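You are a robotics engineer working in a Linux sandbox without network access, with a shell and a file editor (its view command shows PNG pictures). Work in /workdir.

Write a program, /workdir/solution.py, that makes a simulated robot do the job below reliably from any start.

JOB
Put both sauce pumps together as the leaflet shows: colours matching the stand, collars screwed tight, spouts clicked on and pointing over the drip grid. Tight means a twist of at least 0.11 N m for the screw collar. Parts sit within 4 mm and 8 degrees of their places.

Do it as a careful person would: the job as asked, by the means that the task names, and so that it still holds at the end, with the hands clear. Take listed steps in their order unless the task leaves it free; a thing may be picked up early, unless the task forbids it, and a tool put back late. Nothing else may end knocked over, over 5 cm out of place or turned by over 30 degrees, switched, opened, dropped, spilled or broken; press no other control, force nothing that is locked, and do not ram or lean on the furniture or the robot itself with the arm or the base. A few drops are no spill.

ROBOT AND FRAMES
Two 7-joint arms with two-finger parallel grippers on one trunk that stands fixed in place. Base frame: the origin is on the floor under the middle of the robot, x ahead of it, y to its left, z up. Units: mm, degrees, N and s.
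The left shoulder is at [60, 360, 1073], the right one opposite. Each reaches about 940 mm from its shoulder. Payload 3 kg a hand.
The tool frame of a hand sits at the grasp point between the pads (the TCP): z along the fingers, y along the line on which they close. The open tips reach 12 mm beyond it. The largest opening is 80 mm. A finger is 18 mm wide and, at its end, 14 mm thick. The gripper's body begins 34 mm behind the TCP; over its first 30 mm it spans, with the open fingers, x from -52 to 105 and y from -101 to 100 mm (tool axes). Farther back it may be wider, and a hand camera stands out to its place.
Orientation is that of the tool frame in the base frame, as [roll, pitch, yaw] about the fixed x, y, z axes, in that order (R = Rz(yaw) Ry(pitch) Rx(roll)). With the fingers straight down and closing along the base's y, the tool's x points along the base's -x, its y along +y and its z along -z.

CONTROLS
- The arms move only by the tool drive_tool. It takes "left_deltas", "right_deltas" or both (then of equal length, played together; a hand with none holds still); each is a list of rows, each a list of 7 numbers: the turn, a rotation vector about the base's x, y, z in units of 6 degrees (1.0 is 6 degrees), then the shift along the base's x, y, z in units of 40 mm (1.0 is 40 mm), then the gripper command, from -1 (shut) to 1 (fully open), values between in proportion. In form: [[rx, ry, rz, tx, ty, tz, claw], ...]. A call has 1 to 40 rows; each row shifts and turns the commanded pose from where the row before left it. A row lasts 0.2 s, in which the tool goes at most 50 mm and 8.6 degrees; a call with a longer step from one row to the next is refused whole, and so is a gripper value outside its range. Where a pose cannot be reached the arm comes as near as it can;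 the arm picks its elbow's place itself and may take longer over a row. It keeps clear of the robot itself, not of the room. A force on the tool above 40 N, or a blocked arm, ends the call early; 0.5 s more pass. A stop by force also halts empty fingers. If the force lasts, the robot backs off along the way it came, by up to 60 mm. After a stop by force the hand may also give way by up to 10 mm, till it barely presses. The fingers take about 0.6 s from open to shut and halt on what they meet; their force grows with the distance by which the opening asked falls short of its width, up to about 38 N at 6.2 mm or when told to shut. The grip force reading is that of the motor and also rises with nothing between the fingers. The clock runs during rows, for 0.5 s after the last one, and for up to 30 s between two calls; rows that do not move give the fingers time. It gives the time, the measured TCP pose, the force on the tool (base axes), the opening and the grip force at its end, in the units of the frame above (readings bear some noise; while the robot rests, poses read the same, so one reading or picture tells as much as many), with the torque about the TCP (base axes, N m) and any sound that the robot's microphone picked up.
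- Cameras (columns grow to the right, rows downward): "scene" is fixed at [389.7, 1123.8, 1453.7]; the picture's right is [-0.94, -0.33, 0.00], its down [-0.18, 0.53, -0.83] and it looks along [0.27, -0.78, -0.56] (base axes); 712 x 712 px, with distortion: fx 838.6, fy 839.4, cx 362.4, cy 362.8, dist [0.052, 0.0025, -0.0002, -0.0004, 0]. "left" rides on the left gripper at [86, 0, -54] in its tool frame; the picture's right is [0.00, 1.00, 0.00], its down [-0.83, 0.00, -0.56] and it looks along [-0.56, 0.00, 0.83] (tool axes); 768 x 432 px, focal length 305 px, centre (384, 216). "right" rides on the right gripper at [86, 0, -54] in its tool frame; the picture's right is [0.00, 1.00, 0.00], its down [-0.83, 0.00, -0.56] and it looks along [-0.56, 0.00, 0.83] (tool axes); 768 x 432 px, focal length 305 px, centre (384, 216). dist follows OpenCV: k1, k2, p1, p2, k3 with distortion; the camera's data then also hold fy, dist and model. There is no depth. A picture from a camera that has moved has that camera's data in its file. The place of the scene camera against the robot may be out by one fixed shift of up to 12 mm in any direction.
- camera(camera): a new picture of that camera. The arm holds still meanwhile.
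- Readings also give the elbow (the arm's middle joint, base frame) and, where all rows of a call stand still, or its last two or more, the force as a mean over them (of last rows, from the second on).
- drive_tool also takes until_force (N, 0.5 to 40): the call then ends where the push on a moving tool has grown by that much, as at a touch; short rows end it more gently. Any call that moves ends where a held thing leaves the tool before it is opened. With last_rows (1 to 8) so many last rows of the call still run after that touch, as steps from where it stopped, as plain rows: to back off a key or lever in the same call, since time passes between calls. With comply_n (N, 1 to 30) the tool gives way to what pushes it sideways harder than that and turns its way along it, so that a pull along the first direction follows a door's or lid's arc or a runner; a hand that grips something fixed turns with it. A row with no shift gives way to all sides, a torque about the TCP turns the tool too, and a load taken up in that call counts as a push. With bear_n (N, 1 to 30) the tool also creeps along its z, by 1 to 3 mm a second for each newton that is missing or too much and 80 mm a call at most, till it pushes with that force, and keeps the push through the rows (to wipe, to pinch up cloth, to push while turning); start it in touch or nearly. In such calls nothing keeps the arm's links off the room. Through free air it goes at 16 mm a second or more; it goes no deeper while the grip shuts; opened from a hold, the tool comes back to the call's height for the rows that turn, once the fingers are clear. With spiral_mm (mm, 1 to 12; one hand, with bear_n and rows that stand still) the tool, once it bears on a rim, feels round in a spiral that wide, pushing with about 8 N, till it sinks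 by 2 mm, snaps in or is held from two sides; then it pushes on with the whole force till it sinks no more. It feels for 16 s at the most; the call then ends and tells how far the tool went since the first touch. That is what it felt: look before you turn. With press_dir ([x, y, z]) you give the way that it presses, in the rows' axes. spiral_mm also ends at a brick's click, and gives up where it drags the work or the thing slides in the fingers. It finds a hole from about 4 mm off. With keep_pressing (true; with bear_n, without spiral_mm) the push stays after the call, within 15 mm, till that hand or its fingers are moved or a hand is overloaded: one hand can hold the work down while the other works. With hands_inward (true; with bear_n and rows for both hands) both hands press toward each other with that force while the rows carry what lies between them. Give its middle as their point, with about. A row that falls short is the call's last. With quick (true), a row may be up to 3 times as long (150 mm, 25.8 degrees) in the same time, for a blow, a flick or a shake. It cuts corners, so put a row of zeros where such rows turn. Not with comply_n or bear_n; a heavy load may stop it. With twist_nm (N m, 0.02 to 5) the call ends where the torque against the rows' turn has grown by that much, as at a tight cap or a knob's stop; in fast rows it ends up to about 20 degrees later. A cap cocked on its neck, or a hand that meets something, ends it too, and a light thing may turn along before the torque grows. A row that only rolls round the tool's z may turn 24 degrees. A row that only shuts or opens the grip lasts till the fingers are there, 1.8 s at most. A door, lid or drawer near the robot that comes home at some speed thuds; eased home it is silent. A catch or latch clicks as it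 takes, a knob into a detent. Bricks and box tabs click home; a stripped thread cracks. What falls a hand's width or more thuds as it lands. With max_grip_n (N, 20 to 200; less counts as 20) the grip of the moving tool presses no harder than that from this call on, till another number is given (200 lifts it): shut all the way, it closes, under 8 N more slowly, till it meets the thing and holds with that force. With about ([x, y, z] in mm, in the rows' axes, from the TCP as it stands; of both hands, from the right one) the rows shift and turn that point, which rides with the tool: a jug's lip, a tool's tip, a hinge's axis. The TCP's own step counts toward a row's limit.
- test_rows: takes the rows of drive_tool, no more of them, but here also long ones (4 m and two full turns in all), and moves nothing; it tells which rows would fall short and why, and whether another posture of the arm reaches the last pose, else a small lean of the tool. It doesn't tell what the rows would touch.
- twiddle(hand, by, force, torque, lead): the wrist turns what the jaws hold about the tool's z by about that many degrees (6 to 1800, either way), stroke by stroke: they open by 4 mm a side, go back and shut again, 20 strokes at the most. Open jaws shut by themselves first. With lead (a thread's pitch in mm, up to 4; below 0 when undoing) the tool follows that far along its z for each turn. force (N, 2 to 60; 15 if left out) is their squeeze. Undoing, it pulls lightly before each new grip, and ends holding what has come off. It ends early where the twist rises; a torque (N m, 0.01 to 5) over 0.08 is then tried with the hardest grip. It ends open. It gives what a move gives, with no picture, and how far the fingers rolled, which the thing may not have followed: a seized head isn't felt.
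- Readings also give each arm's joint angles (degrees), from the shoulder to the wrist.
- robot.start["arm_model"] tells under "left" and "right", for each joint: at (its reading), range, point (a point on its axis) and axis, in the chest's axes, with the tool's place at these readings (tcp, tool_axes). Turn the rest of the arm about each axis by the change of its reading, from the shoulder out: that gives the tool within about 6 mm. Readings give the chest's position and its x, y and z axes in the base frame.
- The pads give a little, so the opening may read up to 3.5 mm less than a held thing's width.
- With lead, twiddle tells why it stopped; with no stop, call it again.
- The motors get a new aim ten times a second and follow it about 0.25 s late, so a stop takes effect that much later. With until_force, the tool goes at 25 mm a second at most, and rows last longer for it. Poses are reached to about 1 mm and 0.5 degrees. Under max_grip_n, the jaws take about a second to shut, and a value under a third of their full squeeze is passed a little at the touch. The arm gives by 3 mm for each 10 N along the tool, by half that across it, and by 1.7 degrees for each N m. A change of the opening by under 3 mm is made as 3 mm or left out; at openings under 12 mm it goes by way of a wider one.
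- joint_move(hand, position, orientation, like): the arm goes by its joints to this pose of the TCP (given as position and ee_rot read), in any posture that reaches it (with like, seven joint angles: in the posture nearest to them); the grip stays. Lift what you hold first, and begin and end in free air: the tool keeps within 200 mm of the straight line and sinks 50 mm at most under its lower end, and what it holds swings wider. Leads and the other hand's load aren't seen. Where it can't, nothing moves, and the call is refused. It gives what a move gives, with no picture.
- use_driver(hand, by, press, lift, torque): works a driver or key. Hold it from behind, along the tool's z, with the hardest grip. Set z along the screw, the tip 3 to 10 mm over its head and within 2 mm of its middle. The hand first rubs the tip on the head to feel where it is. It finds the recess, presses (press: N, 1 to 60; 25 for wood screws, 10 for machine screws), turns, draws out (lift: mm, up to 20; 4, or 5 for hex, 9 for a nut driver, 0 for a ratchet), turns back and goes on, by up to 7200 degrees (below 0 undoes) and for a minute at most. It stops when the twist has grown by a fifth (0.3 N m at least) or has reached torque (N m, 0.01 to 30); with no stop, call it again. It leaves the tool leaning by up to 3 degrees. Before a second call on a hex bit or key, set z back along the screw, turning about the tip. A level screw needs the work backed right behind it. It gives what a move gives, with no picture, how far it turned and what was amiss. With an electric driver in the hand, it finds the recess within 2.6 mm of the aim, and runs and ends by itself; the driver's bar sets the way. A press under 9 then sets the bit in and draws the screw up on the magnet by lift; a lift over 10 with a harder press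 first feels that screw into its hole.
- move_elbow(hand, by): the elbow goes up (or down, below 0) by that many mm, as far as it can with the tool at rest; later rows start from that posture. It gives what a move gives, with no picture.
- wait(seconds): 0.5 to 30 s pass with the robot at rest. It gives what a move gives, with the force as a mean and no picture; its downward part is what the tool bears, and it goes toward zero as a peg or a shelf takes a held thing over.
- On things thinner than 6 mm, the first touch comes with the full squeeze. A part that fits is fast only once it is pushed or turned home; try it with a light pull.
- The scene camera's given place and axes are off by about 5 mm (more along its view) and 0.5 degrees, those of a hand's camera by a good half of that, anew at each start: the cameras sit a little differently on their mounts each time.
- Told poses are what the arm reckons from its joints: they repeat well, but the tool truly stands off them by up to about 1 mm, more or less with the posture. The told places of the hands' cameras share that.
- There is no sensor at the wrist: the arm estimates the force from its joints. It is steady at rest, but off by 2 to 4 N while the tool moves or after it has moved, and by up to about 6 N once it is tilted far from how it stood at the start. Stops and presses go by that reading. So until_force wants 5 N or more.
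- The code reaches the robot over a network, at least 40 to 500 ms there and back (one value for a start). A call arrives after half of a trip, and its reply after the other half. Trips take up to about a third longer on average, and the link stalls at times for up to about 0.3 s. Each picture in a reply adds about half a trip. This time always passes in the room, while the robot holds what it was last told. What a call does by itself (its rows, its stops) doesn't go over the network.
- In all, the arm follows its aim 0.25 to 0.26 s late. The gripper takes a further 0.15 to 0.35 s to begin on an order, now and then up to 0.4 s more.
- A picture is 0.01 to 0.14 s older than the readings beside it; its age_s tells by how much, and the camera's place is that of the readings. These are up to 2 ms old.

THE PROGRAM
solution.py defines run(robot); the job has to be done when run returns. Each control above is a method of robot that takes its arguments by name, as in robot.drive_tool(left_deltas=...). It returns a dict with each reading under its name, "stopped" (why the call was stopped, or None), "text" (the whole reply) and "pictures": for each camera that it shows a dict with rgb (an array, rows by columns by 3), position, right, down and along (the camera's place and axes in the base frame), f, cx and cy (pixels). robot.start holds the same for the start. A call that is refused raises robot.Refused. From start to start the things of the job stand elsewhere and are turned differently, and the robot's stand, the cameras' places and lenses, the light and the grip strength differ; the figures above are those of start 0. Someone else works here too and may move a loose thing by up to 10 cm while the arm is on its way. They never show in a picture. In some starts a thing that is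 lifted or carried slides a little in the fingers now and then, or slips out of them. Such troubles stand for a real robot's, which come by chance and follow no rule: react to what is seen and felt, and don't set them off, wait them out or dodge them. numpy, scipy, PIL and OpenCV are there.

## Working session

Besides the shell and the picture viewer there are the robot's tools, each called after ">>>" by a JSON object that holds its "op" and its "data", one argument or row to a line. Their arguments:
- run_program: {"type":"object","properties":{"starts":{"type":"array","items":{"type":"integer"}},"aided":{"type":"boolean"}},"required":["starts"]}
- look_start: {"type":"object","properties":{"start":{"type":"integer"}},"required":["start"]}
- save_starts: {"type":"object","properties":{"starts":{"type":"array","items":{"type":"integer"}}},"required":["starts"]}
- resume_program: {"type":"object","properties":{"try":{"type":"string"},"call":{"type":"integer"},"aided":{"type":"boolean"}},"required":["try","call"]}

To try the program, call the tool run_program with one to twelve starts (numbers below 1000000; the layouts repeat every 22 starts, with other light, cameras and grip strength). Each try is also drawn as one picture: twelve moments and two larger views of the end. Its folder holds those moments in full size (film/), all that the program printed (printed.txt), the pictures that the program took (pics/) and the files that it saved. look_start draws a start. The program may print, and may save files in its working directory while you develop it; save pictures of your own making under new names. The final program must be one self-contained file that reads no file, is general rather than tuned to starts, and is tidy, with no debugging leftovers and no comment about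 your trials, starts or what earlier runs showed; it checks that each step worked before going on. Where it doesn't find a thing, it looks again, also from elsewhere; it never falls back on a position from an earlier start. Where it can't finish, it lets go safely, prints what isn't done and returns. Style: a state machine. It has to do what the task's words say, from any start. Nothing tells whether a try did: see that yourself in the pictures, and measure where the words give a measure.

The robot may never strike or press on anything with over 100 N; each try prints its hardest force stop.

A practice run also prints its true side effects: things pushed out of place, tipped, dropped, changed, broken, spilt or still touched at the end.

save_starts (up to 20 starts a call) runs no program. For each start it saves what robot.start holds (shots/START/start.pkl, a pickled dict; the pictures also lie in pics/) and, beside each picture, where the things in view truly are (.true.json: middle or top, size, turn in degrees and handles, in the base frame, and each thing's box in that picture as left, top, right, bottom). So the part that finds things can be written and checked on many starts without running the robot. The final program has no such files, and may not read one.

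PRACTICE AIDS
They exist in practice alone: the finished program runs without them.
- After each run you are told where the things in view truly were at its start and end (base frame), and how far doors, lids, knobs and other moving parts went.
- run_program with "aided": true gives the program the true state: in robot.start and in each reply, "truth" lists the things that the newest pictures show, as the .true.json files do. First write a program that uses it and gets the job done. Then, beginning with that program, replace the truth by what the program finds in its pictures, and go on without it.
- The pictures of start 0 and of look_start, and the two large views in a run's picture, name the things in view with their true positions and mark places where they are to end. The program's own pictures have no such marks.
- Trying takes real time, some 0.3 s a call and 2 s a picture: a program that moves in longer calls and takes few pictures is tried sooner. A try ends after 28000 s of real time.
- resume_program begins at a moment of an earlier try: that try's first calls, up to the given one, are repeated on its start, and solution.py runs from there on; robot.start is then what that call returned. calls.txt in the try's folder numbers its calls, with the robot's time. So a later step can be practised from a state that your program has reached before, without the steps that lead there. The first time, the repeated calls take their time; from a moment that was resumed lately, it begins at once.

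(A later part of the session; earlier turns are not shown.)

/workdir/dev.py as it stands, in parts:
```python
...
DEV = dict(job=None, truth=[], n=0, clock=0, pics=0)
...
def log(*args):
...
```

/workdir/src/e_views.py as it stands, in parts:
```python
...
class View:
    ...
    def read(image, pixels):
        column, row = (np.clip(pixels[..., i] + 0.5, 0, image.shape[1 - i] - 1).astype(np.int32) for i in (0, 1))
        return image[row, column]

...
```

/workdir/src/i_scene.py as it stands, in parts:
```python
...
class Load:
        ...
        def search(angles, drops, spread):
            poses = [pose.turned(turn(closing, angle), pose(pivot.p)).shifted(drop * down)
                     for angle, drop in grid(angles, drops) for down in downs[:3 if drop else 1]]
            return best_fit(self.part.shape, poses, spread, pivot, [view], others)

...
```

>>> {"op": "run_program", "data": {
  "starts": [281,303,274,280,266,267,268,269,270,271,272,273]
}}

```text
start 281: the program ran to its end; ended at 1123 s after 582 calls; force stops 0; side effects: none; picture: runs/028_start281/film.png
truly, at the start (base frame, mm): pump stand middle [744.0, 154.0, 765.0], turned -52.0 degrees; sesame oil jar middle [952.0, 552.0, 790.0], turned 126.0 degrees; pump barrel middle [825.0, 445.0, 767.0], turned 71.0 degrees; valve ball middle [590.0, 394.0, 755.0], turned -151.0 degrees; pump spring middle [664.0, 316.0, 765.0], turned -172.0 degrees; pump plunger middle [715.0, 444.0, 779.0], turned -16.0 degrees; soy sauce jar middle [834.0, -214.0, 793.0], turned -75.0 degrees; pump barrel middle [844.0, -117.0, 804.0], turned -38.0 degrees; valve ball middle [798.0, 47.0, 747.0], turned 110.0 degrees; pump spring middle [772.0, -68.0, 765.0], turned 110.0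 degrees; pump plunger middle [593.0, 48.0, 747.0], turned 7.0 degrees; screw collar middle [662.0, 528.0, 757.0], turned 45.0 degrees; sesame oil spout middle [747.0, 579.0, 759.0], turned 53.0 degrees; screw collar middle [695.0, -111.0, 757.0], turned 75.0 degrees; soy sauce spout middle [606.0, -248.0, 765.0], turned 90.0 degrees; pump rack middle [754.0, 451.0, 782.0], turned -93.0 degrees
truly, at the end (base frame, mm): pump stand middle [744.0, 154.0, 765.0], turned -52.0 degrees; sesame oil jar middle [731.0, 203.0, 793.0], turned 126.0 degrees; pump barrel middle [788.0, 131.0, 813.0], turned -52.0 degrees; pump plunger middle [731.0, 202.0, 876.0], turned 169.0 degrees; soy sauce jar middle [788.0, 131.0, 793.0], turned -53.0 degrees; pump barrel middle [732.0, 203.0, 813.0], turned -54.0 degrees; pump plunger middle [788.0, 130.0, 876.0], turned -145.0 degrees; screw collar middle [732.0, 203.0, 861.0], turned -162.0 degrees; sesame oil spout middle [708.0, 185.0, 908.0], turned -55.0 degrees; screw collar middle [788.0, 131.0, 861.0], turned 96.0 degrees; soy sauce spout middle [766.0, 112.0, 908.0], turned -53.0 degrees
Both pumps are put together.

start 303: the program ran to its end; ended at 1224 s after 594 calls; force stops 0; side effects: none; picture: runs/028_start303/film.png
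truly, at the start (base frame, mm): pump stand middle [744.0, 154.0, 765.0], turned -52.0 degrees; sesame oil jar middle [952.0, 552.0, 790.0], turned 126.0 degrees; pump barrel middle [825.0, 445.0, 767.0], turned 71.0 degrees; valve ball middle [590.0, 394.0, 755.0], turned -151.0 degrees; pump spring middle [664.0, 316.0, 765.0], turned -172.0 degrees; pump plunger middle [715.0, 444.0, 779.0], turned -16.0 degrees; soy sauce jar middle [834.0, -214.0, 793.0], turned -75.0 degrees; pump barrel middle [844.0, -117.0, 804.0], turned -38.0 degrees; valve ball middle [798.0, 47.0, 747.0], turned 110.0 degrees; pump spring middle [772.0, -68.0, 765.0], turned 110.0 degrees; pump plunger middle [593.0, 48.0, 747.0], turned 7.0 degrees; screw collar middle [662.0, 528.0, 757.0], turned 45.0 degrees; sesame oil spout middle [747.0, 579.0, 759.0], turned 53.0 degrees; screw collar middle [695.0, -111.0, 757.0], turned 75.0 degrees; soy sauce spout middle [606.0, -248.0, 765.0], turned 90.0 degrees; pump rack middle [754.0, 451.0, 782.0], turned -93.0 degrees
truly, at the end (base frame, mm): pump stand middle [744.0, 154.0, 765.0], turned -52.0 degrees; sesame oil jar middle [731.0, 203.0, 793.0], turned 127.0 degrees; pump barrel middle [787.0, 130.0, 813.0], turned -54.0 degrees; pump plunger middle [731.0, 202.0, 876.0], turned 127.0 degrees; soy sauce jar middle [788.0, 130.0, 793.0], turned -54.0 degrees; pump barrel middle [731.0, 203.0, 813.0], turned -52.0 degrees; pump plunger middle [786.0, 129.0, 876.0], turned 2.0 degrees; screw collar middle [731.0, 203.0, 861.0], turned 69.0 degrees; sesame oil spout middle [708.0, 184.0, 907.0], turned -53.0 degrees; screw collar middle [787.0, 130.0, 861.0], turned 76.0 degrees; soy sauce spout middle [764.0, 112.0, 908.0],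 turned -52.0 degrees
Both pumps are put together.

start 274: the program ran to its end; ended at 1168 s after 604 calls; force stops 0; side effects: none; picture: runs/028_start274/film.png
truly, at the start (base frame, mm): pump stand middle [760.0, 217.0, 765.0], turned -7.0 degrees; sesame oil jar middle [890.0, 385.0, 793.0], turned -14.0 degrees; pump barrel middle [807.0, 664.0, 766.0], turned -146.0 degrees; valve ball middle [737.0, 304.0, 747.0], turned -111.0 degrees; pump spring middle [669.0, 463.0, 765.0], turned -38.0 degrees; pump plunger middle [781.0, 510.0, 779.0], turned -136.0 degrees; soy sauce jar middle [885.0, -190.0, 793.0], turned -88.0 degrees; pump barrel middle [899.0, -269.0, 793.0], turned -82.0 degrees; valve ball middle [705.0, 45.0, 747.0], turned -155.0 degrees; pump spring middle [741.0, -241.0, 765.0], turned 33.0 degrees; pump plunger middle [677.0, -253.0, 779.0], turned 65.0 degrees; screw collar middle [610.0, 422.0, 757.0], turned -110.0 degrees; sesame oil spout middle [689.0, 575.0, 759.0], turned 6.0 degrees; screw collar middle [624.0, -122.0, 757.0], turned -12.0 degrees; soy sauce spout middle [636.0, 59.0, 754.0], turned -153.0 degrees; pump rack middle [782.0, -108.0, 782.0], turned -88.0 degrees
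truly, at the end (base frame, mm): pump stand middle [760.0, 217.0, 765.0], turned -7.0 degrees; sesame oil jar middle [716.0, 242.0, 793.0], turned -9.0 degrees; pump barrel middle [808.0, 230.0, 813.0], turned -8.0 degrees; pump plunger middle [717.0, 241.0, 876.0], turned -82.0 degrees; soy sauce jar middle [808.0, 230.0, 793.0], turned -9.0 degrees; pump barrel middle [716.0, 242.0, 813.0], turned -9.0 degrees; pump plunger middle [807.0, 229.0, 876.0], turned 60.0 degrees; screw collar middle [716.0, 242.0, 861.0], turned 54.0 degrees; sesame oil spout middle [715.0, 213.0, 908.0], turned -7.0 degrees; screw collar middle [808.0, 230.0, 861.0], turned 166.0 degrees; soy sauce spout middle [803.0, 202.0, 908.0], turned -8.0 degrees; pump rack middle [746.0, 528.0, 782.0], turned -90.0 degrees
Both pumps are put together.

start 280: the program ran to its end; ended at 1482 s after 646 calls; force stops 0; side effects: none; picture: runs/028_start280/film.png
truly, at the start (base frame, mm): pump stand middle [750.0, 224.0, 765.0], turned 49.0 degrees; sesame oil jar middle [934.0, 593.0, 792.0], turned 67.0 degrees; pump barrel middle [827.0, 388.0, 767.0], turned -3.0 degrees; valve ball middle [651.0, 567.0, 755.0], turned 127.0 degrees; pump spring middle [571.0, 573.0, 748.0], turned 89.0 degrees; pump plunger middle [708.0, 387.0, 779.0], turned 7.0 degrees; soy sauce jar middle [838.0, -166.0, 793.0], turned -62.0 degrees; pump barrel middle [808.0, 43.0, 764.0], turned 95.0 degrees; valve ball middle [737.0, 45.0, 755.0], turned -178.0 degrees; pump spring middle [579.0, 12.0, 757.0], turned -126.0 degrees; pump plunger middle [657.0, -234.0, 779.0], turned 114.0 degrees; screw collar middle [684.0, 508.0, 757.0], turned -144.0 degrees; sesame oil spout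 middle [794.0, 679.0, 752.0], turned 106.0 degrees; screw collar middle [708.0, -64.0, 757.0], turned -83.0 degrees; soy sauce spout middle [612.0, -80.0, 759.0], turned 65.0 degrees; pump rack middle [758.0, -95.0, 782.0], turned -90.0 degrees
truly, at the end (base frame, mm): pump stand middle [750.0, 224.0, 765.0], turned 49.0 degrees; sesame oil jar middle [705.0, 202.0, 793.0], turned 47.0 degrees; pump barrel middle [705.0, 203.0, 813.0], turned 47.0 degrees; pump plunger middle [706.0, 202.0, 876.0], turned 76.0 degrees; soy sauce jar middle [765.0, 272.0, 793.0], turned -133.0 degrees; pump barrel middle [764.0, 272.0, 813.0], turned -133.0 degrees; pump plunger middle [765.0, 273.0, 876.0], turned -164.0 degrees; screw collar middle [705.0, 203.0, 861.0], turned 7.0 degrees; sesame oil spout middle [728.0, 185.0, 908.0], turned 49.0 degrees; screw collar middle [764.0, 272.0, 861.0], turned 107.0 degrees; soy sauce spout middle [787.0, 255.0, 908.0], turned 47.0 degrees
Setback: the spring did not go in
Both pumps are put together.

start 266: the program ran to its end; ended at 417 s after 209 calls; force stops 0; side effects: none; picture: runs/028_start266/film.png
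truly, at the start (base frame, mm): pump stand middle [685.0, 231.0, 765.0], turned 104.0 degrees; sesame oil jar middle [906.0, 657.0, 793.0], turned -145.0 degrees; pump barrel middle [896.0, 360.0, 793.0], turned -104.0 degrees; valve ball middle [790.0, 444.0, 755.0], turned -21.0 degrees; pump spring middle [699.0, 493.0, 765.0], turned -11.0 degrees; pump plunger middle [725.0, 404.0, 779.0], turned 149.0 degrees; soy sauce jar middle [847.0, -235.0, 793.0], turned 28.0 degrees; pump barrel middle [847.0, 49.0, 766.0], turned -22.0 degrees; valve ball middle [771.0, -54.0, 755.0], turned 73.0 degrees; pump spring middle [776.0, -143.0, 765.0], turned 132.0 degrees; pump plunger middle [725.0, -25.0, 779.0], turned 127.0 degrees; screw collar middle [629.0, 449.0, 757.0], turned -46.0 degrees; sesame oil spout middle [828.0, 515.0, 759.0], turned 36.0 degrees; screw collar middle [669.0, 3.0, 757.0], turned 147.0 degrees; soy sauce spout middle [642.0, -231.0, 753.0], turned -164.0 degrees; pump rack middle [752.0, -103.0, 782.0], turned -93.0 degrees
truly, at the end (base frame, mm): pump stand middle [685.0, 231.0, 765.0], turned 104.0 degrees; sesame oil jar middle [870.0, 826.0, 767.0], turned 6.0 degrees; pump barrel middle [896.0, 360.0, 793.0], turned -104.0 degrees; valve ball middle [790.0, 444.0, 755.0], turned -21.0 degrees; pump spring middle [699.0, 493.0, 765.0], turned -11.0 degrees; pump plunger middle [725.0, 404.0, 779.0], turned 149.0 degrees; soy sauce jar middle [847.0, -235.0, 793.0], turned 28.0 degrees; pump barrel middle [847.0, 49.0, 766.0], turned -22.0 degrees; valve ball middle [771.0, -54.0, 755.0], turned 73.0 degrees; pump spring middle [776.0, -143.0, 765.0], turned 132.0 degrees; pump plunger middle [725.0, -25.0, 779.0], turned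 127.0 degrees; screw collar middle [629.0, 449.0, 757.0], turned -46.0 degrees; sesame oil spout middle [828.0, 515.0, 759.0], turned 36.0 degrees; screw collar middle [669.0, 3.0, 757.0], turned 147.0 degrees; soy sauce spout middle [642.0, -231.0, 753.0], turned -164.0 degrees
Setback: the left arm was stopped on its way
Setback: the sesame oil jar slipped out of the fingers
Setback: the sesame oil jar can't be taken where it lies
Setback: the sesame oil jar can't be taken where it lies
Setback: the sesame oil jar can't be taken where it lies
Setback: the sesame oil jar can't be taken where it lies
Setback: the sesame oil jar is no longer where it was
Setback: the sesame oil jar is no longer where it was
Setback: the sesame oil jar can't be taken where it lies
Setback: the sesame oil jar was not gripped as planned
Setback: the sesame oil jar is no longer where it was
Not done: sesame oil jar (sesame oil pump), soy sauce jar (soy sauce pump), barrel (sesame oil pump), barrel (soy sauce pump), ball (sesame oil pump), ball (soy sauce pump), spring (sesame oil pump), spring (soy sauce pump), plunger (sesame oil pump), plunger (soy sauce pump), collar (sesame oil pump), collar (soy sauce pump), sesame oil spout (sesame oil pump), soy sauce spout (soy sauce pump)

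start 267: the program ran to its end; ended at 1217 s after 564 calls; force stops 0; side effects: none; picture: runs/028_start267/film.png
truly, at the start (base frame, mm): pump stand middle [760.0, 269.0, 765.0], turned 170.0 degrees; sesame oil jar middle [847.0, 660.0, 793.0], turned -122.0 degrees; pump barrel middle [822.0, 419.0, 767.0], turned -2.0 degrees; valve ball middle [707.0, 459.0, 755.0], turned 74.0 degrees; pump spring middle [584.0, 437.0, 757.0], turned 11.0 degrees; pump plunger middle [677.0, 406.0, 779.0], turned 81.0 degrees; soy sauce jar middle [920.0, -168.0, 792.0], turned 41.0 degrees; pump barrel middle [826.0, 98.0, 767.0], turned 164.0 degrees; valve ball middle [596.0, -52.0, 755.0], turned -180.0 degrees; pump spring middle [756.0, 28.0, 765.0], turned -116.0 degrees; pump plunger middle [761.0, 111.0, 779.0], turned 109.0 degrees; screw collar middle [615.0, 592.0, 757.0], turned -51.0 degrees; sesame oil spout middle [679.0, 561.0, 759.0], turned 163.0 degrees; screw collar middle [649.0, 26.0, 757.0], turned 74.0 degrees; soy sauce spout middle [684.0, -159.0, 759.0], turned -107.0 degrees; pump rack middle [750.0, -28.0, 782.0], turned -93.0 degrees
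truly, at the end (base frame, mm): pump stand middle [760.0, 269.0, 765.0], turned 170.0 degrees; sesame oil jar middle [802.0, 242.0, 793.0], turned 169.0 degrees; pump barrel middle [802.0, 242.0, 813.0], turned -11.0 degrees; pump plunger middle [803.0, 243.0, 876.0], turned 60.0 degrees; soy sauce jar middle [711.0, 257.0, 793.0], turned 168.0 degrees; pump barrel middle [711.0, 257.0, 813.0], turned -11.0 degrees; pump plunger middle [711.0, 258.0, 876.0], turned 49.0 degrees; screw collar middle [711.0, 257.0, 861.0], turned -101.0 degrees; sesame oil spout middle [808.0, 270.0, 907.0], turned 169.0 degrees; screw collar middle [802.0, 242.0, 861.0], turned -101.0 degrees; soy sauce spout middle [717.0, 286.0, 908.0], turned 168.0 degrees
Both pumps are put together.

start 268: the program ran to its end; ended at 991 s after 529 calls; force stops 0; side effects: none; picture: runs/028_start268/film.png
truly, at the start (base frame, mm): pump stand middle [715.0, 203.0, 765.0], turned 179.0 degrees; sesame oil jar middle [821.0, 557.0, 793.0], turned 147.0 degrees; pump barrel middle [849.0, 376.0, 766.0], turned -170.0 degrees; valve ball middle [607.0, 613.0, 755.0], turned -37.0 degrees; pump spring middle [692.0, 687.0, 748.0], turned -178.0 degrees; pump plunger middle [608.0, 504.0, 779.0], turned 127.0 degrees; soy sauce jar middle [919.0, -270.0, 789.0], turned 127.0 degrees; pump barrel middle [818.0, -39.0, 767.0], turned -105.0 degrees; valve ball middle [653.0, -177.0, 755.0], turned -172.0 degrees; pump spring middle [629.0, 10.0, 765.0], turned 23.0 degrees; pump plunger middle [712.0, -51.0, 779.0], turned 36.0 degrees; screw collar middle [708.0, 531.0, 757.0], turned 121.0 degrees; sesame oil spout middle [641.0, 369.0, 756.0], turned -116.0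 degrees; screw collar middle [783.0, -139.0, 757.0], turned 103.0 degrees; soy sauce spout middle [713.0, 32.0, 753.0], turned -54.0 degrees; pump rack middle [771.0, -108.0, 782.0], turned -81.0 degrees
truly, at the end (base frame, mm): pump stand middle [715.0, 203.0, 765.0], turned 179.0 degrees; sesame oil jar middle [761.0, 183.0, 793.0], turned 178.0 degrees; pump barrel middle [761.0, 183.0, 813.0], turned -1.0 degrees; pump plunger middle [762.0, 184.0, 876.0], turned -72.0 degrees; soy sauce jar middle [669.0, 184.0, 793.0], turned 178.0 degrees; pump barrel middle [668.0, 184.0, 813.0], turned -2.0 degrees; pump plunger middle [667.0, 185.0, 876.0], turned -165.0 degrees; screw collar middle [761.0, 183.0, 861.0], turned -13.0 degrees; sesame oil spout middle [763.0, 212.0, 908.0], turned -180.0 degrees; screw collar middle [668.0, 184.0, 861.0], turned 44.0 degrees; soy sauce spout middle [666.0, 213.0, 908.0], turned 179.0 degrees
Both pumps are put together.

start 269: the program ran to its end; ended at 1331 s after 599 calls; force stops 0; side effects: none; picture: runs/028_start269/film.png
truly, at the start (base frame, mm): pump stand middle [749.0, 163.0, 765.0], turned 146.0 degrees; sesame oil jar middle [952.0, 540.0, 789.0], turned 166.0 degrees; pump barrel middle [809.0, 337.0, 767.0], turned -6.0 degrees; valve ball middle [621.0, 540.0, 755.0], turned 149.0 degrees; pump spring middle [748.0, 419.0, 765.0], turned 107.0 degrees; pump plunger middle [786.0, 440.0, 779.0], turned -85.0 degrees; soy sauce jar middle [857.0, -329.0, 789.0], turned -64.0 degrees; pump barrel middle [812.0, -33.0, 767.0], turned 17.0 degrees; valve ball middle [771.0, -110.0, 755.0], turned 160.0 degrees; pump spring middle [602.0, -134.0, 765.0], turned 180.0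 degrees; pump plunger middle [736.0, 33.0, 747.0], turned 5.0 degrees; screw collar middle [635.0, 358.0, 757.0], turned 45.0 degrees; sesame oil spout middle [638.0, 603.0, 759.0], turned -96.0 degrees; screw collar middle [592.0, -17.0, 754.0], turned -165.0 degrees; soy sauce spout middle [696.0, -183.0, 759.0], turned 37.0 degrees; pump rack middle [752.0, -159.0, 782.0], turned -84.0 degrees
truly, at the end (base frame, mm): pump stand middle [749.0, 163.0, 765.0], turned 146.0 degrees; sesame oil jar middle [775.0, 121.0, 793.0], turned 144.0 degrees; pump barrel middle [699.0, 172.0, 813.0], turned -36.0 degrees; pump plunger middle [777.0, 121.0, 876.0], turned -126.0 degrees; soy sauce jar middle [700.0, 172.0, 793.0], turned -36.0 degrees; pump barrel middle [776.0, 121.0, 813.0], turned -35.0 degrees; pump plunger middle [699.0, 173.0, 876.0], turned 81.0 degrees; screw collar middle [776.0, 121.0, 861.0], turned -7.0 degrees; sesame oil spout middle [794.0, 143.0, 908.0], turned 145.0 degrees; screw collar middle [699.0, 172.0, 861.0], turned 2.0 degrees; soy sauce spout middle [714.0, 196.0, 908.0], turned 144.0 degrees
Setback: the stand is no longer where it was
Both pumps are put together.

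start 270: the program ran to its end; ended at 1342 s after 609 calls; force stops 0; side effects: none; picture: runs/028_start270/film.png
truly, at the start (base frame, mm): pump stand middle [787.0, 174.0, 765.0], turned 87.0 degrees; sesame oil jar middle [907.0, 596.0, 793.0], turned -11.0 degrees; pump barrel middle [833.0, 413.0, 774.0], turned -64.0 degrees; valve ball middle [637.0, 365.0, 755.0], turned 154.0 degrees; pump spring middle [616.0, 480.0, 765.0], turned 109.0 degrees; pump plunger middle [618.0, 305.0, 771.0], turned 55.0 degrees; soy sauce jar middle [884.0, -311.0, 790.0], turned 140.0 degrees; pump barrel middle [864.0, -17.0, 767.0], turned 5.0 degrees; valve ball middle [634.0, 4.0, 755.0], turned -82.0 degrees; pump spring middle [739.0, -252.0, 765.0], turned -27.0 degrees; pump plunger middle [605.0, -174.0, 779.0], turned -79.0 degrees; screw collar middle [759.0, 331.0, 755.0], turned 178.0 degrees; sesame oil spout middle [714.0, 591.0, 759.0], turned -18.0 degrees; screw collar middle [719.0, -65.0, 757.0], turned -3.0 degrees; soy sauce spout middle [690.0, 15.0, 759.0], turned -143.0 degrees; pump rack middle [751.0, -135.0, 782.0], turned -90.0 degrees
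truly, at the end (base frame, mm): pump stand middle [787.0, 174.0, 765.0], turned 87.0 degrees; sesame oil jar middle [765.0, 130.0, 793.0], turned -95.0 degrees; pump barrel middle [764.0, 130.0, 813.0], turned -95.0 degrees; pump plunger middle [765.0, 130.0, 876.0], turned -16.0 degrees; soy sauce jar middle [769.0, 221.0, 793.0], turned 85.0 degrees; pump barrel middle [769.0, 221.0, 813.0], turned -94.0 degrees; pump plunger middle [770.0, 221.0, 876.0], turned 75.0 degrees; screw collar middle [769.0, 221.0, 861.0], turned -113.0 degrees; sesame oil spout middle [792.0, 128.0, 908.0], turned 85.0 degrees; screw collar middle [764.0, 130.0, 861.0], turned 19.0 degrees; soy sauce spout middle [798.0, 219.0, 907.0], turned 86.0 degrees
Both pumps are put together.

start 271: the program ran to its end; ended at 530 s after 226 calls; force stops 0; side effects: none; picture: runs/028_start271/film.png
truly, at the start (base frame, mm): pump stand middle [737.0, 154.0, 765.0], turned 176.0 degrees; sesame oil jar middle [840.0, 337.0, 790.0], turned -66.0 degrees; pump barrel middle [847.0, 559.0, 767.0], turned -60.0 degrees; valve ball middle [589.0, 477.0, 755.0], turned 42.0 degrees; pump spring middle [754.0, 550.0, 765.0], turned 161.0 degrees; pump plunger middle [625.0, 462.0, 779.0], turned -23.0 degrees; soy sauce jar middle [819.0, -269.0, 789.0], turned -82.0 degrees; pump barrel middle [839.0, -129.0, 767.0], turned 67.0 degrees; valve ball middle [712.0, -115.0, 755.0], turned -72.0 degrees; pump spring middle [740.0, 36.0, 765.0], turned -136.0 degrees; pump plunger middle [696.0, 36.0, 779.0], turned 170.0 degrees; screw collar middle [615.0, 358.0, 755.0], turned -122.0 degrees; sesame oil spout middle [713.0, 478.0, 759.0], turned -173.0 degrees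; screw collar middle [589.0, 49.0, 754.0], turned 7.0 degrees; soy sauce spout middle [660.0, -89.0, 759.0], turned -1.0 degrees; pump rack middle [758.0, -95.0, 782.0], turned -90.0 degrees
truly, at the end (base frame, mm): pump stand middle [737.0, 154.0, 765.0], turned 176.0 degrees; sesame oil jar middle [1003.0, 320.0, 767.0], turned 48.0 degrees; pump barrel middle [847.0, 559.0, 767.0], turned -60.0 degrees; valve ball middle [589.0, 477.0, 755.0], turned 42.0 degrees; pump spring middle [754.0, 550.0, 765.0], turned 161.0 degrees; pump plunger middle [625.0, 462.0, 779.0], turned -23.0 degrees; soy sauce jar middle [819.0, -269.0, 789.0], turned -82.0 degrees; pump barrel middle [839.0, -129.0, 767.0], turned 67.0 degrees; valve ball middle [712.0, -115.0, 755.0], turned -72.0 degrees; pump spring middle [740.0, 36.0, 765.0], turned -136.0 degrees; pump plunger middle [696.0, 36.0, 779.0], turned 170.0 degrees; screw collar middle [615.0, 358.0, 755.0], turned -122.0 degrees; sesame oil spout middle [713.0, 478.0, 759.0], turned -173.0 degrees; screw collar middle [589.0, 49.0, 754.0], turned 7.0 degrees; soy sauce spout middle [660.0, -89.0, 759.0], turned -1.0 degrees; pump rack middle [733.0, 510.0, 782.0], turned -91.0 degrees
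Setback: the left arm was stopped on its way
Setback: the sesame oil jar slipped out of the fingers
Setback: the sesame oil jar was not gripped as planned
Setback: the sesame oil jar was not gripped as planned
Setback: the sesame oil jar can't be taken where it lies
Setback: the sesame oil jar can't be taken where it lies
Setback: the sesame oil jar can't be taken where it lies
Setback: the sesame oil jar was not gripped as planned
Setback: the sesame oil jar can't be taken where it lies
Setback: the sesame oil jar can't be taken where it lies
Not done: sesame oil jar (sesame oil pump), soy sauce jar (soy sauce pump), barrel (sesame oil pump), barrel (soy sauce pump), ball (sesame oil pump), ball (soy sauce pump), spring (sesame oil pump), spring (soy sauce pump), plunger (sesame oil pump), plunger (soy sauce pump), collar (sesame oil pump), collar (soy sauce pump), sesame oil spout (sesame oil pump), soy sauce spout (soy sauce pump)

start 272: the program ran to its end; ended at 1109 s after 566 calls; force stops 0; side effects: none; picture: runs/028_start272/film.png
truly, at the start (base frame, mm): pump stand middle [735.0, 157.0, 765.0], turned -165.0 degrees; sesame oil jar middle [819.0, 461.0, 793.0], turned -35.0 degrees; pump barrel middle [911.0, 295.0, 793.0], turned 1.0 degrees; valve ball middle [586.0, 481.0, 747.0], turned 134.0 degrees; pump spring middle [651.0, 443.0, 765.0], turned -108.0 degrees; pump plunger middle [707.0, 554.0, 779.0], turned 99.0 degrees; soy sauce jar middle [853.0, -326.0, 790.0], turned -127.0 degrees; pump barrel middle [793.0, -19.0, 766.0], turned -29.0 degrees; valve ball middle [679.0, -290.0, 755.0], turned 148.0 degrees; pump spring middle [774.0, -125.0, 765.0], turned 115.0 degrees; pump plunger middle [589.0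, -202.0, 779.0], turned -76.0 degrees; screw collar middle [588.0, 381.0, 756.0], turned -109.0 degrees; sesame oil spout middle [632.0, 319.0, 759.0], turned 77.0 degrees; screw collar middle [627.0, -80.0, 757.0], turned 80.0 degrees; soy sauce spout middle [702.0, -5.0, 756.0], turned 50.0 degrees; pump rack middle [755.0, -151.0, 782.0], turned -93.0 degrees
truly, at the end (base frame, mm): pump stand middle [735.0, 157.0, 765.0], turned -165.0 degrees; sesame oil jar middle [784.0, 148.0, 793.0], turned 12.0 degrees; pump barrel middle [785.0, 149.0, 813.0], turned 13.0 degrees; pump plunger middle [785.0, 150.0, 876.0], turned -150.0 degrees; soy sauce jar middle [695.0, 126.0, 793.0], turned 13.0 degrees; pump barrel middle [694.0, 127.0, 813.0], turned 13.0 degrees; pump plunger middle [694.0, 128.0, 876.0], turned -107.0 degrees; screw collar middle [694.0, 127.0, 861.0], turned 155.0 degrees; sesame oil spout middle [779.0, 177.0, 907.0], turned -166.0 degrees; screw collar middle [785.0, 149.0, 861.0], turned 152.0 degrees; soy sauce spout middle [688.0, 156.0, 907.0], turned -166.0 degrees
Both pumps are put together.

start 273: the program ran to its end; ended at 1171 s after 553 calls; force stops 0; side effects: none; picture: runs/028_start273/film.png
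truly, at the start (base frame, mm): pump stand middle [726.0, 208.0, 765.0], turned 173.0 degrees; sesame oil jar middle [842.0, 599.0, 793.0], turned 99.0 degrees; pump barrel middle [812.0, 408.0, 793.0], turned 5.0 degrees; valve ball middle [754.0, 456.0, 755.0], turned -15.0 degrees; pump spring middle [609.0, 538.0, 765.0], turned 103.0 degrees; pump plunger middle [579.0, 627.0, 747.0], turned -106.0 degrees; soy sauce jar middle [921.0, -237.0, 793.0], turned -53.0 degrees; pump barrel middle [874.0, -101.0, 767.0], turned -28.0 degrees; valve ball middle [626.0, 27.0, 755.0], turned 108.0 degrees; pump spring middle [646.0, -81.0, 765.0], turned 158.0 degrees; pump plunger middle [747.0, -179.0, 779.0], turned 5.0 degrees; screw collar middle [658.0, 491.0, 757.0], turned -10.0 degrees; sesame oil spout middle [711.0, 580.0, 759.0], turned -108.0 degrees; screw collar middle [785.0, -255.0, 755.0], turned -55.0 degrees; soy sauce spout middle [697.0, -13.0, 759.0], turned -157.0 degrees; pump rack middle [776.0, 573.0, 782.0], turned -103.0 degrees
truly, at the end (base frame, mm): pump stand middle [726.0, 208.0, 765.0], turned 173.0 degrees; sesame oil jar middle [769.0, 182.0, 793.0], turned 172.0 degrees; pump barrel middle [769.0, 182.0, 813.0], turned -7.0 degrees; pump plunger middle [678.0, 194.0, 876.0], turned 54.0 degrees; soy sauce jar middle [678.0, 193.0, 793.0], turned -8.0 degrees; pump barrel middle [679.0, 193.0, 813.0], turned -8.0 degrees; pump plunger middle [770.0, 183.0, 876.0], turned -132.0 degrees; screw collar middle [769.0, 182.0, 861.0], turned 44.0 degrees; sesame oil spout middle [774.0, 209.0, 908.0], turned 173.0 degrees; screw collar middle [679.0, 193.0, 861.0], turned 76.0 degrees; soy sauce spout middle [681.0, 221.0, 908.0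], turned 172.0 degrees
Both pumps are put together.
```

```bash
cd /workdir
cat tmp/lg.sh; bash tmp/lg.sh 028_start266 44 120 | cut -c1-210 | head -70
```

```text
#!/bin/bash
# lg.sh run from to
cut -c1-200 /workdir/runs/$1/log.txt | grep -v "${4:-travel\|approach\|STATE\|refine\| aim }" | sed -e 's/stopped in row.*/STOP/' -e 's/  */ /g' -e 's/\[ /[/g' | awk -v a=${2:-0} -v b=${3:-99999} '$1>=a && $1<=b'
61 #44 furniture [0.77, 0.76, 0.78] [array([-1.1, -0.5, 0.8]), array([-0.4, 0.9, -3.6])]
61 #44 found sesame oil jar@[905.3 658.4 793. ] T0.0 0.76 0.58
61 #44 found soy sauce jar@[848.3 -236.2 793. ] T0.0 0.81 0.56
61 #44 found barrel@[847.3 48.3 765.8] T75.1 0.87 0.41
61 #44 found barrel@[895.4 360.3 793. ] T0.0 0.82 0.45
61 #44 found sesame oil spout@[827.5 515.8 759. ] T0.0 0.83 0.46
61 #44 found soy sauce spout@[641.6 -232.9 753.4] T3.4 0.89 0.47
61 #44 found collar@[668.5 2.3 757.3] T0.0 0.85 0.63
61 #44 found collar@[627.9 449. 757.3] T0.0 0.81 0.54
61 #44 found plunger@[724.3 404.3 779.7] T0.0 0.79 0.46
61 #44 found plunger@[725.2 -25.9 779.7] T0.0 0.83 0.30
61 #44 found spring@[776.7 -144.6 765. ] T0.0 0.82 0.47
61 #44 found spring@[697.9 493.2 765. ] T180.0 0.79 0.48
61 #44 found ball@[771. -55. 755.] T0.0 0.70 0.76
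61 #44 found ball@[789. 443.5 755. ] T0.0 0.62 0.72
61 #44 plan sesame oil jar@[905.3 658.4 793. ] T0.0 left 1.88 [9.8 0. 78. ] 37.00 37.00 False 80.00 None
93 #46 -> sesame oil jar@[904.8 658. 793. ] T0.0 0.91 1.00 <22>
96 #48 -> sesame oil jar@[904.9 658.6 793. ] T0.0 0.85 1.00 <23>
102 #52 closed 69.90 70
102 #53 load sesame oil jar@[905.3 658.8 792.9] T0.1 69.90 <24>
106 #56 >> heard: thud
107 #57 SETBACK the left arm was stopped on its way
108 #58 SETBACK the sesame oil jar slipped out of the fingers
117 #63 hint sesame oil jar [868.3 784.1 795.4] 0.38 0.17
117 #63 hint sesame oil jar [863.5 783.5 784.4] 0.50 0.19
117 #63 hint sesame oil jar [885.3 792.4 801.8] 0.28 0.09
```

```bash
cd /workdir && bash tmp/lg.sh 028_start271 44 140 | cut -c1-210 | head -70
```

```text
79 #44 furniture [0.8, 0.75, 0.82] [array([-0.3, -1.6, 3.2]), array([3.5, -0.7, -8.2])]
79 #44 found sesame oil jar@[840.5 336.9 789.7] T7.7 0.80 0.60
79 #44 found soy sauce jar@[820. -270.2 789.2] T10.3 0.79 0.58
79 #44 found barrel@[839.4 -130.4 767.8] T73.0 0.89 0.43
79 #44 found barrel@[847.8 559.2 767.8] T73.0 0.83 0.39
79 #44 found sesame oil spout@[713. 478.2 759. ] T0.0 0.88 0.58
79 #44 found soy sauce spout@[659.6 -89.6 759. ] T0.0 0.90 0.49
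79 #44 found collar@[614.9 358.1 754.3] T17.3 0.86 0.61
79 #44 found collar@[589.2 47.9 753.8] T15.3 0.85 0.63
79 #44 found plunger@[696. 35.4 779.8] T0.0 0.83 0.40
79 #44 found plunger@[625.2 462.8 779.7] T0.0 0.84 0.23
79 #44 found spring@[754.3 550.6 765. ] T0.0 0.80 0.52
79 #44 found spring@[740. 35.6 765. ] T0.0 0.82 0.46
79 #44 found ball@[712.5 -116.5 755. ] T0.0 0.74 0.74
79 #44 found ball@[588.5 477. 755. ] T0.0 0.72 0.54
79 #44 plan sesame oil jar@[840.5 336.9 789.7] T7.7 left 0.25 [0. 0. 74.] 10.00 15.14 False 71.00 None
112 #46 -> sesame oil jar@[840.4 335.6 789.7] T7.7 0.78 1.00 <22>
115 #48 -> sesame oil jar@[840.4 335.6 789.7] T7.7 0.71 1.00 <23>
123 #52 closed 55.80 56
123 #53 load sesame oil jar@[840.2 335.7 790. ] T8.0 55.80 <24>
130 #56 SETBACK the left arm was stopped on its way
135 #59 SETBACK the sesame oil jar slipped out of the fingers
```

```bash
cd /workdir && echo == 266; bash tmp/lg.sh 028_start266 100 999 'STATE\|approach' | cut -c1-170 | grep -v "^[0-9]* #[0-9]* travel" | head -60; sed -n 52,60p runs/028_start266/calls.txt
```

```text
== 266
102 #52 closed 69.90 70
102 #53 load sesame oil jar@[905.3 658.8 792.9] T0.1 69.90 <24>
106 #56 >> heard: thud
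107 #57 SETBACK the left arm was stopped on its way
108 #58 SETBACK the sesame oil jar slipped out of the fingers
117 #63 hint sesame oil jar [868.3 784.1 795.4] 0.38 0.17
117 #63 hint sesame oil jar [863.5 783.5 784.4] 0.50 0.19
117 #63 hint sesame oil jar [885.3 792.4 801.8] 0.28 0.09
182 #107 found sesame oil jar@[856.4 790. 768. ] T90.0 0.70 0.48
182 #107 SETBACK the sesame oil jar can't be taken where it lies
196 #111 hint sesame oil jar [862.5 792.2 796.7] 0.49 0.33
196 #111 found sesame oil jar@[856.7 789.5 767.9] T89.8 0.73 0.59
196 #111 SETBACK the sesame oil jar can't be taken where it lies
210 #115 hint sesame oil jar [855.5 799.3 796.8] 0.51 0.40
210 #115 found sesame oil jar@[856.8 789.6 768. ] T89.9 0.74 0.55
210 #115 SETBACK the sesame oil jar can't be taken where it lies
224 #119 hint sesame oil jar [854.8 799.3 800.6] 0.53 0.38
224 #119 found sesame oil jar@[856.8 789.5 768. ] T89.9 0.73 0.57
224 #119 SETBACK the sesame oil jar can't be taken where it lies
238 #123 hint sesame oil jar [860.3 793.9 805.4] 0.47 0.37
238 #123 hint sesame oil jar [860.2 794. 805.3] 0.47 0.37
238 #123 found sesame oil jar@[855. 799.8 799.1] T168.1 0.55 0.39
238 #123 plan sesame oil jar@[855. 799.8 799.1] T168.1 left 20.78 [24.5 12.9 13.4] 150.89 32.49 ROUGH 79.28 [669.4 -131.9 844.6]
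249 #125 -> sesame oil jar@[853.7 797.8 799.1] T168.1 0.45 1.00 <56>
249 #125 SETBACK the sesame oil jar is no longer where it was
259 #129 found sesame oil jar@[855.1 800. 798.5] T169.9 0.58 0.39
259 #129 plan sesame oil jar@[855.1 800. 798.5] T169.9 left 11.90 [-18.6 0.9 7.1] 131.76 52.82 ROUGH 80.00 [639.5 -53. 776. ]
269 #131 -> sesame oil jar@[855.8 792.2 798.6] T169.9 0.72 0.84 <59>
271 #133 -> sesame oil jar@[855.8 792.2 798.6] T169.9 0.08 1.00 <60>
271 #133 SETBACK the sesame oil jar is no longer where it was
281 #138 found sesame oil jar@[856.7 789.4 767.9] T90.2 0.73 0.59
281 #138 SETBACK the sesame oil jar can't be taken where it lies
294 #142 hint sesame oil jar [865.9 788.2 807.7] 0.45 0.32
294 #142 hint sesame oil jar [859.8 795.1 796.5] 0.48 0.37
294 #142 hint sesame oil jar [856.5 798. 803.4] 0.45 0.40
362 #186 found sesame oil jar@[856.3 789.8 768. ] T90.0 0.71 0.48
362 #186 plan sesame oil jar@[856.3 789.8 768. ] T90.0 left 12.53 [-18.7 30.6 70.1] 74.89 30.00 ROUGH 79.20 [684.5 -131. 776. ]
372 #188 -> sesame oil jar@[856.9 788.7 768. ] T90.0 0.66 1.00 <86>
375 #190 -> sesame oil jar@[857. 789. 768.] T90.0 0.48 1.00 <87>
382 #194 closed 1.60 64.20
386 #197 SETBACK the sesame oil jar was not gripped as planned
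398 #203 found sesame oil jar@[859.6 817.6 790.2] T170.6 0.56 0.38
398 #203 plan sesame oil jar@[859.6 817.6 790.2] T170.6 left 13.61 [-0.4 -27.8 11.6] 125.64 45.00 ROUGH 73.49 [639.5 -53. 783. ]
408 #205 -> sesame oil jar@[860.4 825.9 790.2] T170.6 0.46 1.00 <90>
411 #207 -> sesame oil jar@[860.3 825. 790.2] T170.6 0.34 1.00 <91>
411 #207 SETBACK the sesame oil jar is no longer where it was
417 #209 cpu 103.86
52 102.1 s drive_tool
53 102.2 s camera
54 103.4 s drive_tool
55 105.2 s drive_tool
56 106.2 s drive_tool
57 106.9 s joint_move
58 107.7 s drive_tool
59 111.5 s joint_move
60 112.9 s drive_tool
```

```bash
cd /workdir && echo == 271; bash tmp/lg.sh 028_start271 122 999 'STATE' | cut -c1-170 | grep -v "^[0-9]* #[0-9]* travel" | head -60; sed -n 52,60p runs/028_start271/calls.txt
```

```text
== 271
123 #52 closed 55.80 56
123 #53 load sesame oil jar@[840.2 335.7 790. ] T8.0 55.80 <24>
130 #56 SETBACK the left arm was stopped on its way
135 #59 SETBACK the sesame oil jar slipped out of the fingers
151 #68 found sesame oil jar@[907.8 293.8 767.9] T90.1 0.71 0.61
151 #68 plan sesame oil jar@[907.8 293.8 767.9] T90.1 left 11.37 [19. -29.9 22.7] 94.81 10.00 ROUGH 76.21 [684. 249. 768.]
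164 #70 -> sesame oil jar@[905.8 291.3 768. ] T90.0 0.58 1.00 <29>
168 #72 -> sesame oil jar@[905.8 291.5 768. ] T90.0 0.44 0.98 <30>
170 #73 approach [-0.2 0.7 -1.4] [-0.6 -0.6 -0.3] None
172 #74 approach [-0.2 -0.4 0.7] [-0.6 0.3 0.4] None
174 #75 approach [0.2 0.5 0. ] [0.3 0.1 0.2] None
177 #76 closed 0.00 61.21
183 #79 SETBACK the sesame oil jar was not gripped as planned
199 #87 hint sesame oil jar [924.4 297.4 794.4] 0.46 0.44
199 #87 found sesame oil jar@[934.3 305. 768. ] T90.0 0.66 0.59
199 #87 plan sesame oil jar@[934.3 305. 768. ] T90.0 left 11.82 [-18.9 -31.3 65.7] 83.31 15.00 ROUGH 79.74 [684. 249. 768.]
214 #89 -> sesame oil jar@[934.6 305.2 768. ] T90.0 0.81 1.00 <34>
218 #91 -> sesame oil jar@[934.7 305.3 768. ] T90.0 0.53 1.00 <35>
220 #92 approach [-0.3 -0.5 -0.1] [-0.1 -0.2 -0.4] None
222 #93 approach [0.2 0.2 -0.7] [-0.6 -1.5 0.6] None
223 #94 approach [0.2 0.4 1. ] [-1.8 -1.3 -0.8] None
227 #95 closed 1.00 64.74
232 #98 SETBACK the sesame oil jar was not gripped as planned
251 #106 hint sesame oil jar [964.5 316.2 806.3] 0.38 0.37
251 #106 hint sesame oil jar [963.1 317.4 806.9] 0.37 0.34
251 #106 found sesame oil jar@[964.8 314.6 768.1] T90.1 0.71 0.54
251 #106 SETBACK the sesame oil jar can't be taken where it lies
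266 #110 hint sesame oil jar [958.4 307.5 796.2] 0.49 0.46
266 #110 found sesame oil jar@[965. 314.9 768. ] T90.0 0.74 0.45
266 #110 SETBACK the sesame oil jar can't be taken where it lies
282 #114 hint sesame oil jar [974. 315.9 799.1] 0.45 0.47
282 #114 hint sesame oil jar [968. 309.1 802.9] 0.48 0.49
282 #114 found sesame oil jar@[964.6 314.7 768. ] T90.0 0.71 0.55
282 #114 SETBACK the sesame oil jar can't be taken where it lies
299 #118 hint sesame oil jar [964.8 306. 808.4] 0.48 0.52
299 #118 hint sesame oil jar [964.8 305.5 804.7] 0.44 0.51
299 #118 hint sesame oil jar [967.4 321.6 812. ] 0.50 0.52
386 #162 found sesame oil jar@[964.3 314.4 768.3] T89.9 0.72 0.62
386 #162 plan sesame oil jar@[964.3 314.4 768.3] T89.9 left 15.05 [18.8 -27.2 14.9] 108.31 30.00 ROUGH 74.47 [684. 249. 768.]
397 #164 -> sesame oil jar@[963.6 313.3 768.3] T89.9 0.66 1.00 <66>
400 #166 -> sesame oil jar@[963.5 313.8 768.3] T89.9 0.54 1.00 <67>
403 #167 approach [0.1 -0.1 0.5] [0.2 -1.7 -0.3] None
405 #168 approach [-0.5 -0.2 -0. ] [-0.5 -2. 0.4] None
406 #169 approach [1. 0.6 -0.3] [0.7 -2.2 0.2] None
410 #170 closed 0.00 59.47
415 #173 SETBACK the sesame oil jar was not gripped as planned
429 #179 found sesame oil jar@[992.4 315.9 797.8] T171.1 0.57 0.52
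429 #179 SETBACK the sesame oil jar can't be taken where it lies
439 #181 hint sesame oil jar [965.3 317.4 802.9] 0.47 0.29
439 #181 hint sesame oil jar [966.9 318.4 799.6] 0.43 0.27
439 #181 hint sesame oil jar [983.9 303.2 799.9] 0.42 0.23
519 #225 found sesame oil jar@[1004. 319.6 768.3] T90.0 0.70 0.49
519 #225 SETBACK the sesame oil jar can't be taken where it lies
530 #226 cpu 104.60
52 122.8 s drive_tool
53 123.2 s camera
54 124.8 s drive_tool
55 127.2 s drive_tool
56 129.6 s joint_move
57 130.7 s drive_tool
58 134.3 s joint_move
59 135.4 s drive_tool
60 136.9 s joint_move
```

```bash
cd /workdir && cat > tmp/z9.py <<'E'
import glob,re,numpy as np
def vec(l): return np.array(re.search(r'@\[([^\]]*)\]',l).group(1).split(),float)
for f in sorted(glob.glob('/workdir/runs/0[12][0-9]_*/log.txt')):
    run=f.split('/')[-2]
    if run<'020' or run.startswith('021'): continue
    L=open(f).read().split('\n'); done='put together' in open(f[:-7]+'printed.txt').read()
    for i,l in enumerate(L):
        m=re.search(r'SETBACK the (.*) slipped out',l)
        if not m: continue
        k=m.group(1)
        pl=[x for x in L[:i] if f' plan {k}@' in x][-1]; cl=[x for x in L[:i] if ' closed ' in x][-1]
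        fo=next((x for x in L[i:] if f'found {k}@' in x),None)
        forced=any('DROP' in x.upper() for x in L[max(0,i-12):i])
        r=lambda p:min(np.hypot(p[0]-60,p[1]-s) for s in (360,-360))
        a=vec(pl); s=f"{run} {k[:12]:12} t+{int(l.split()[0])-int(cl.split()[0]):3} from {a[:2].round()} "
        if 'over its pump' in l: s+='over pump'
        elif fo: b=vec(fo); s+=f"to {b.round()} {re.search(r'T[0-9]+',fo).group(0)} r={r(b):.0f}"
        print(s,'forced'*forced,'' if done else 'FAILED')
E
python tmp/z9.py; grep -h "slipped out" runs/027_*/printed.txt
```

```text
020_start18 plunger      t+  7 from [745. 419.] to [817. 364. 756.] T94 r=757  
020_start2 sesame oil j t+  4 from [906. 659.] to [902. 656. 793.] T0 r=892  
020_start5 barrel       t+  4 from [654. -86.]   FAILED
020_start8 spring       t+  3 from [ 774. -126.] to [ 774. -127.  765.] T180 r=751  
020_start9 barrel       t+  4 from [812. 408.] to [812. 408. 793.] T0 r=753  FAILED
020_start9 sesame oil s t+  5 from [710. 581.] to [795. 554. 765.] T171 r=760  FAILED
022_start11 barrel       t+  3 from [881. 378.] to [882. 377. 793.] T0 r=822  
022_start13 soy sauce ja t+  7 from [ 855. -243.] to [ 798. -308.  772.] T91 r=739  
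022_start13 barrel       t+  8 from [ 869. -121.] to [ 840. -141.  772.] T68 r=810  
022_start15 sesame oil s t+  8 from [634. 685.] to [640. 532. 759.] T89 r=605  
022_start22 sesame oil j t+  7 from [822. 635.] to [784. 761. 774.] T90 r=827  
023_start27 barrel       t+ 13 from [809. 338.] to [745. 269. 763.] T78 r=691 forced 
023_start27 plunger      t+ 14 from [786. 441.] to [734. 294. 747.] T94 r=677 forced 
023_start27 plunger      t+  4 from [ 680. -253.] to [ 679. -264.  756.] T94 r=626 forced 
023_start27 soy sauce sp t+  9 from [ 696. -183.] to [ 698. -184.  759.] T0 r=662 forced 
023_start28 barrel       t+  8 from [833. 414.] to [834. 413. 775.] T88 r=776 forced FAILED
023_start28 ball         t+  8 from [634.   2.] to [636.   4. 755.] T0 r=677 forced FAILED
023_start28 spring       t+  8 from [614. 481.]  forced FAILED
023_start31 soy sauce ja t+ 10 from [ 922. -239.] to [ 954. -395.  766.] T87 r=895  
023_start31 ball         t+  9 from [754. 456.] to [754. 455. 755.] T0 r=701 forced 
023_start31 spring       t+  4 from [645. -81.] to [646. -82. 765.] T180 r=648 forced 
023_start31 collar       t+ 10 from [658. 492.] to [658. 491. 757.] T0 r=613 forced 
023_start31 soy sauce sp t+ 13 from [697. -13.] to [695.  94. 750.] T89 r=689 forced 
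023_start32 spring       t+  8 from [670. 464.] to [670. 463. 765.] T0 r=619 forced 
023_start32 plunger      t+ 10 from [ 676. -254.] to [ 653. -201.  756.] T91 r=614 forced 
023_start33 barrel       t+ 11 from [881. 377.] to [885. 291. 760.] T73 r=828 forced FAILED
023_start33 barrel       t+  9 from [885. 291.] to [876. 291. 760.] T73 r=819 forced FAILED
023_start33 plunger      t+  8 from [622. 462.] to [623. 462. 780.] T0 r=572 forced FAILED
023_start33 plunger      t+  7 from [623. 462.] to [594. 289. 748.] T92 r=538  FAILED
023_start33 plunger      t+ 11 from [746.  92.] to [764.  62. 752.] T84 r=765 forced FAILED
023_start33 collar       t+  9 from [623. -40.] to [624. -38. 757.] T0 r=649 forced FAILED
023_start33 soy sauce sp t+  4 from [ 692. -115.] to [ 612. -129.  759.] T0 r=599 forced FAILED
023_start33 soy sauce sp t+  4 from [684. -13.] to [682. -12. 759.] T180 r=713 forced FAILED
023_start33 soy sauce sp t+ 17 from [636. -34.] to [ 679. -156.  759.] T90 r=652  FAILED
023_start37 barrel       t+ 10 from [873.  10.] to [883. 157. 760.] T73 r=848 forced 
023_start37 barrel       t+  7 from [826. 418.] to [827. 416. 768.] T72 r=769 forced 
023_start37 collar       t+  7 from [755. 669.] to [760. 645. 757.] T0 r=755 forced 
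023_start37 sesame oil s t+  7 from [633. 683.] to [606. 684. 750.] T89 r=634 forced 
023_start38 sesame oil j t+  4 from [936. 595.] to [939. 604. 792.] T9 r=912 forced 
023_start38 spring       t+  8 from [579.  12.] to [573. -44. 748.] T90 r=603 forced 
023_start38 collar       t+  9 from [684. 509.] to [685. 508. 757.] T0 r=642 forced 
023_start39 barrel       t+ 12 from [ 845. -118.] to [732.  62. 790.] T93 r=735 forced 
023_start39 plunger      t+  8 from [715. 445.] to [716. 443. 780.] T0 r=661 forced 
023_start39 collar       t+ 12 from [662. 530.] to [701. 344. 757.] T0 r=641 forced 
023_start39 soy sauce sp t+ 11 from [ 605. -249.] to [ 605. -239.  764.] T20 r=559 forced 
023_start43 soy sauce ja t+  9 from [ 912. -274.] to [ 918. -296.  785.] T0 r=860 forced 
023_start43 ball         t+ 10 from [722. 562.] to [742. 454. 755.] T0 r=689 forced 
023_start43 spring       t+  8 from [ 656. -238.] to [ 651. -207.  757.] T90 r=611 forced 
023_start43 plunger      t+ 14 from [ 690. -211.] to [738.  19. 780.] T0 r=759 forced 
023_start43 collar       t+  8 from [599. 452.] to [600. 451. 757.] T0 r=548 forced 
023_start43 sesame oil s t+  8 from [689. 383.] to [690. 382. 759.] T0 r=630 forced 
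023_start56 sesame oil j t+  9 from [847. 642.] to [847. 671. 792.] T9 r=846 forced 
023_start56 soy sauce ja t+ 13 from [ 813. -273.] to [731. -39. 798.] T7 r=744 forced 
023_start56 barrel       t+  8 from [ 806. -160.] to [ 811. -158.  769.] T73 r=777 forced 
023_start56 plunger      t+  7 from [619. 646.] to [619. 645. 780.] T0 r=628 forced 
023_start56 collar       t+  9 from [649. -12.] to [650. -11. 757.] T0 r=686 forced 
023_start56 sesame oil s t+ 11 from [737. 635.] to [728. 514. 761.] T4 r=685 forced 
023_start56 soy sauce sp t+ 10 from [ 599. -191.] to [ 610. -126.  754.] T11 r=597 forced 
023_start58 barrel       t+  6 from [818.  17.] to [748. 106. 789.] T140 r=733 forced 
023_start58 spring       t+  8 from [719. -63.] to [720. -63. 765.] T0 r=723 forced 
023_start58 collar       t+  8 from [ 583. -204.] to [ 651. -204.  757.] T180 r=611 forced 
023_start63 plunger      t+  4 from [612. 439.] to [611. 438. 780.] T0 r=557 forced 
023_start63 soy sauce sp t+  7 from [ 673. -232.] to [ 674. -231.  759.] T0 r=627 forced 
024_start222 barrel       t+  4 from [896. 360.] to [870. 309. 764.] T68 r=812  
024_start227 sesame oil j t+ 10 from [841. 337.] to [888. 280. 769.] T89 r=832  
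024_start227 barrel       t+  5 from [848. 560.] to [855. 569. 793.] T131 r=822  
024_start228 soy sauce ja t+  6 from [ 853. -328.] to [ 766. -169.  791.] T90 r=732  
024_start228 plunger      t+  4 from [707. 554.] to [662. 541. 756.] T95 r=629  
025_start232 sesame oil s t+  4 from [737. 634.] to [737. 634. 759.] T0 r=730  
025_start233 plunger      t+  3 from [725. -22.] to [727. -21. 780.] T0 r=748  
025_start234 barrel       t+  5 from [818.  17.] to [836.  82. 763.] T78 r=824  
025_start235 soy sauce ja t+  5 from [686. -28.] to [758. 106. 785.] T0 r=743  
025_start241 sesame oil j t+ 10 from [812. 512.] to [813. 511. 793.] T0 r=768  
026_start251 spring       t+  7 from [609. 539.] to [750. 300. 749.] T94 r=693  
026_start251 sesame oil s t+  6 from [711. 581.] to [782. 386. 751.] T180 r=722  
026_start252 sesame oil s t+  4 from [688. 576.] to [690. 577. 759.] T0 r=666  
026_start260 barrel       t+  3 from [820. 377.] to [824. 379. 768.] T72 r=764  
028_start266 sesame oil j t+  6 from [905. 658.] to [856. 790. 768.] T90 r=905  FAILED
028_start271 sesame oil j t+ 12 from [840. 337.] to [908. 294. 768.] T90 r=850  FAILED
Setback: the barrel slipped out of the fingers
Setback: the barrel slipped out of the fingers
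Setback: the soy sauce spout slipped out of the fingers
```

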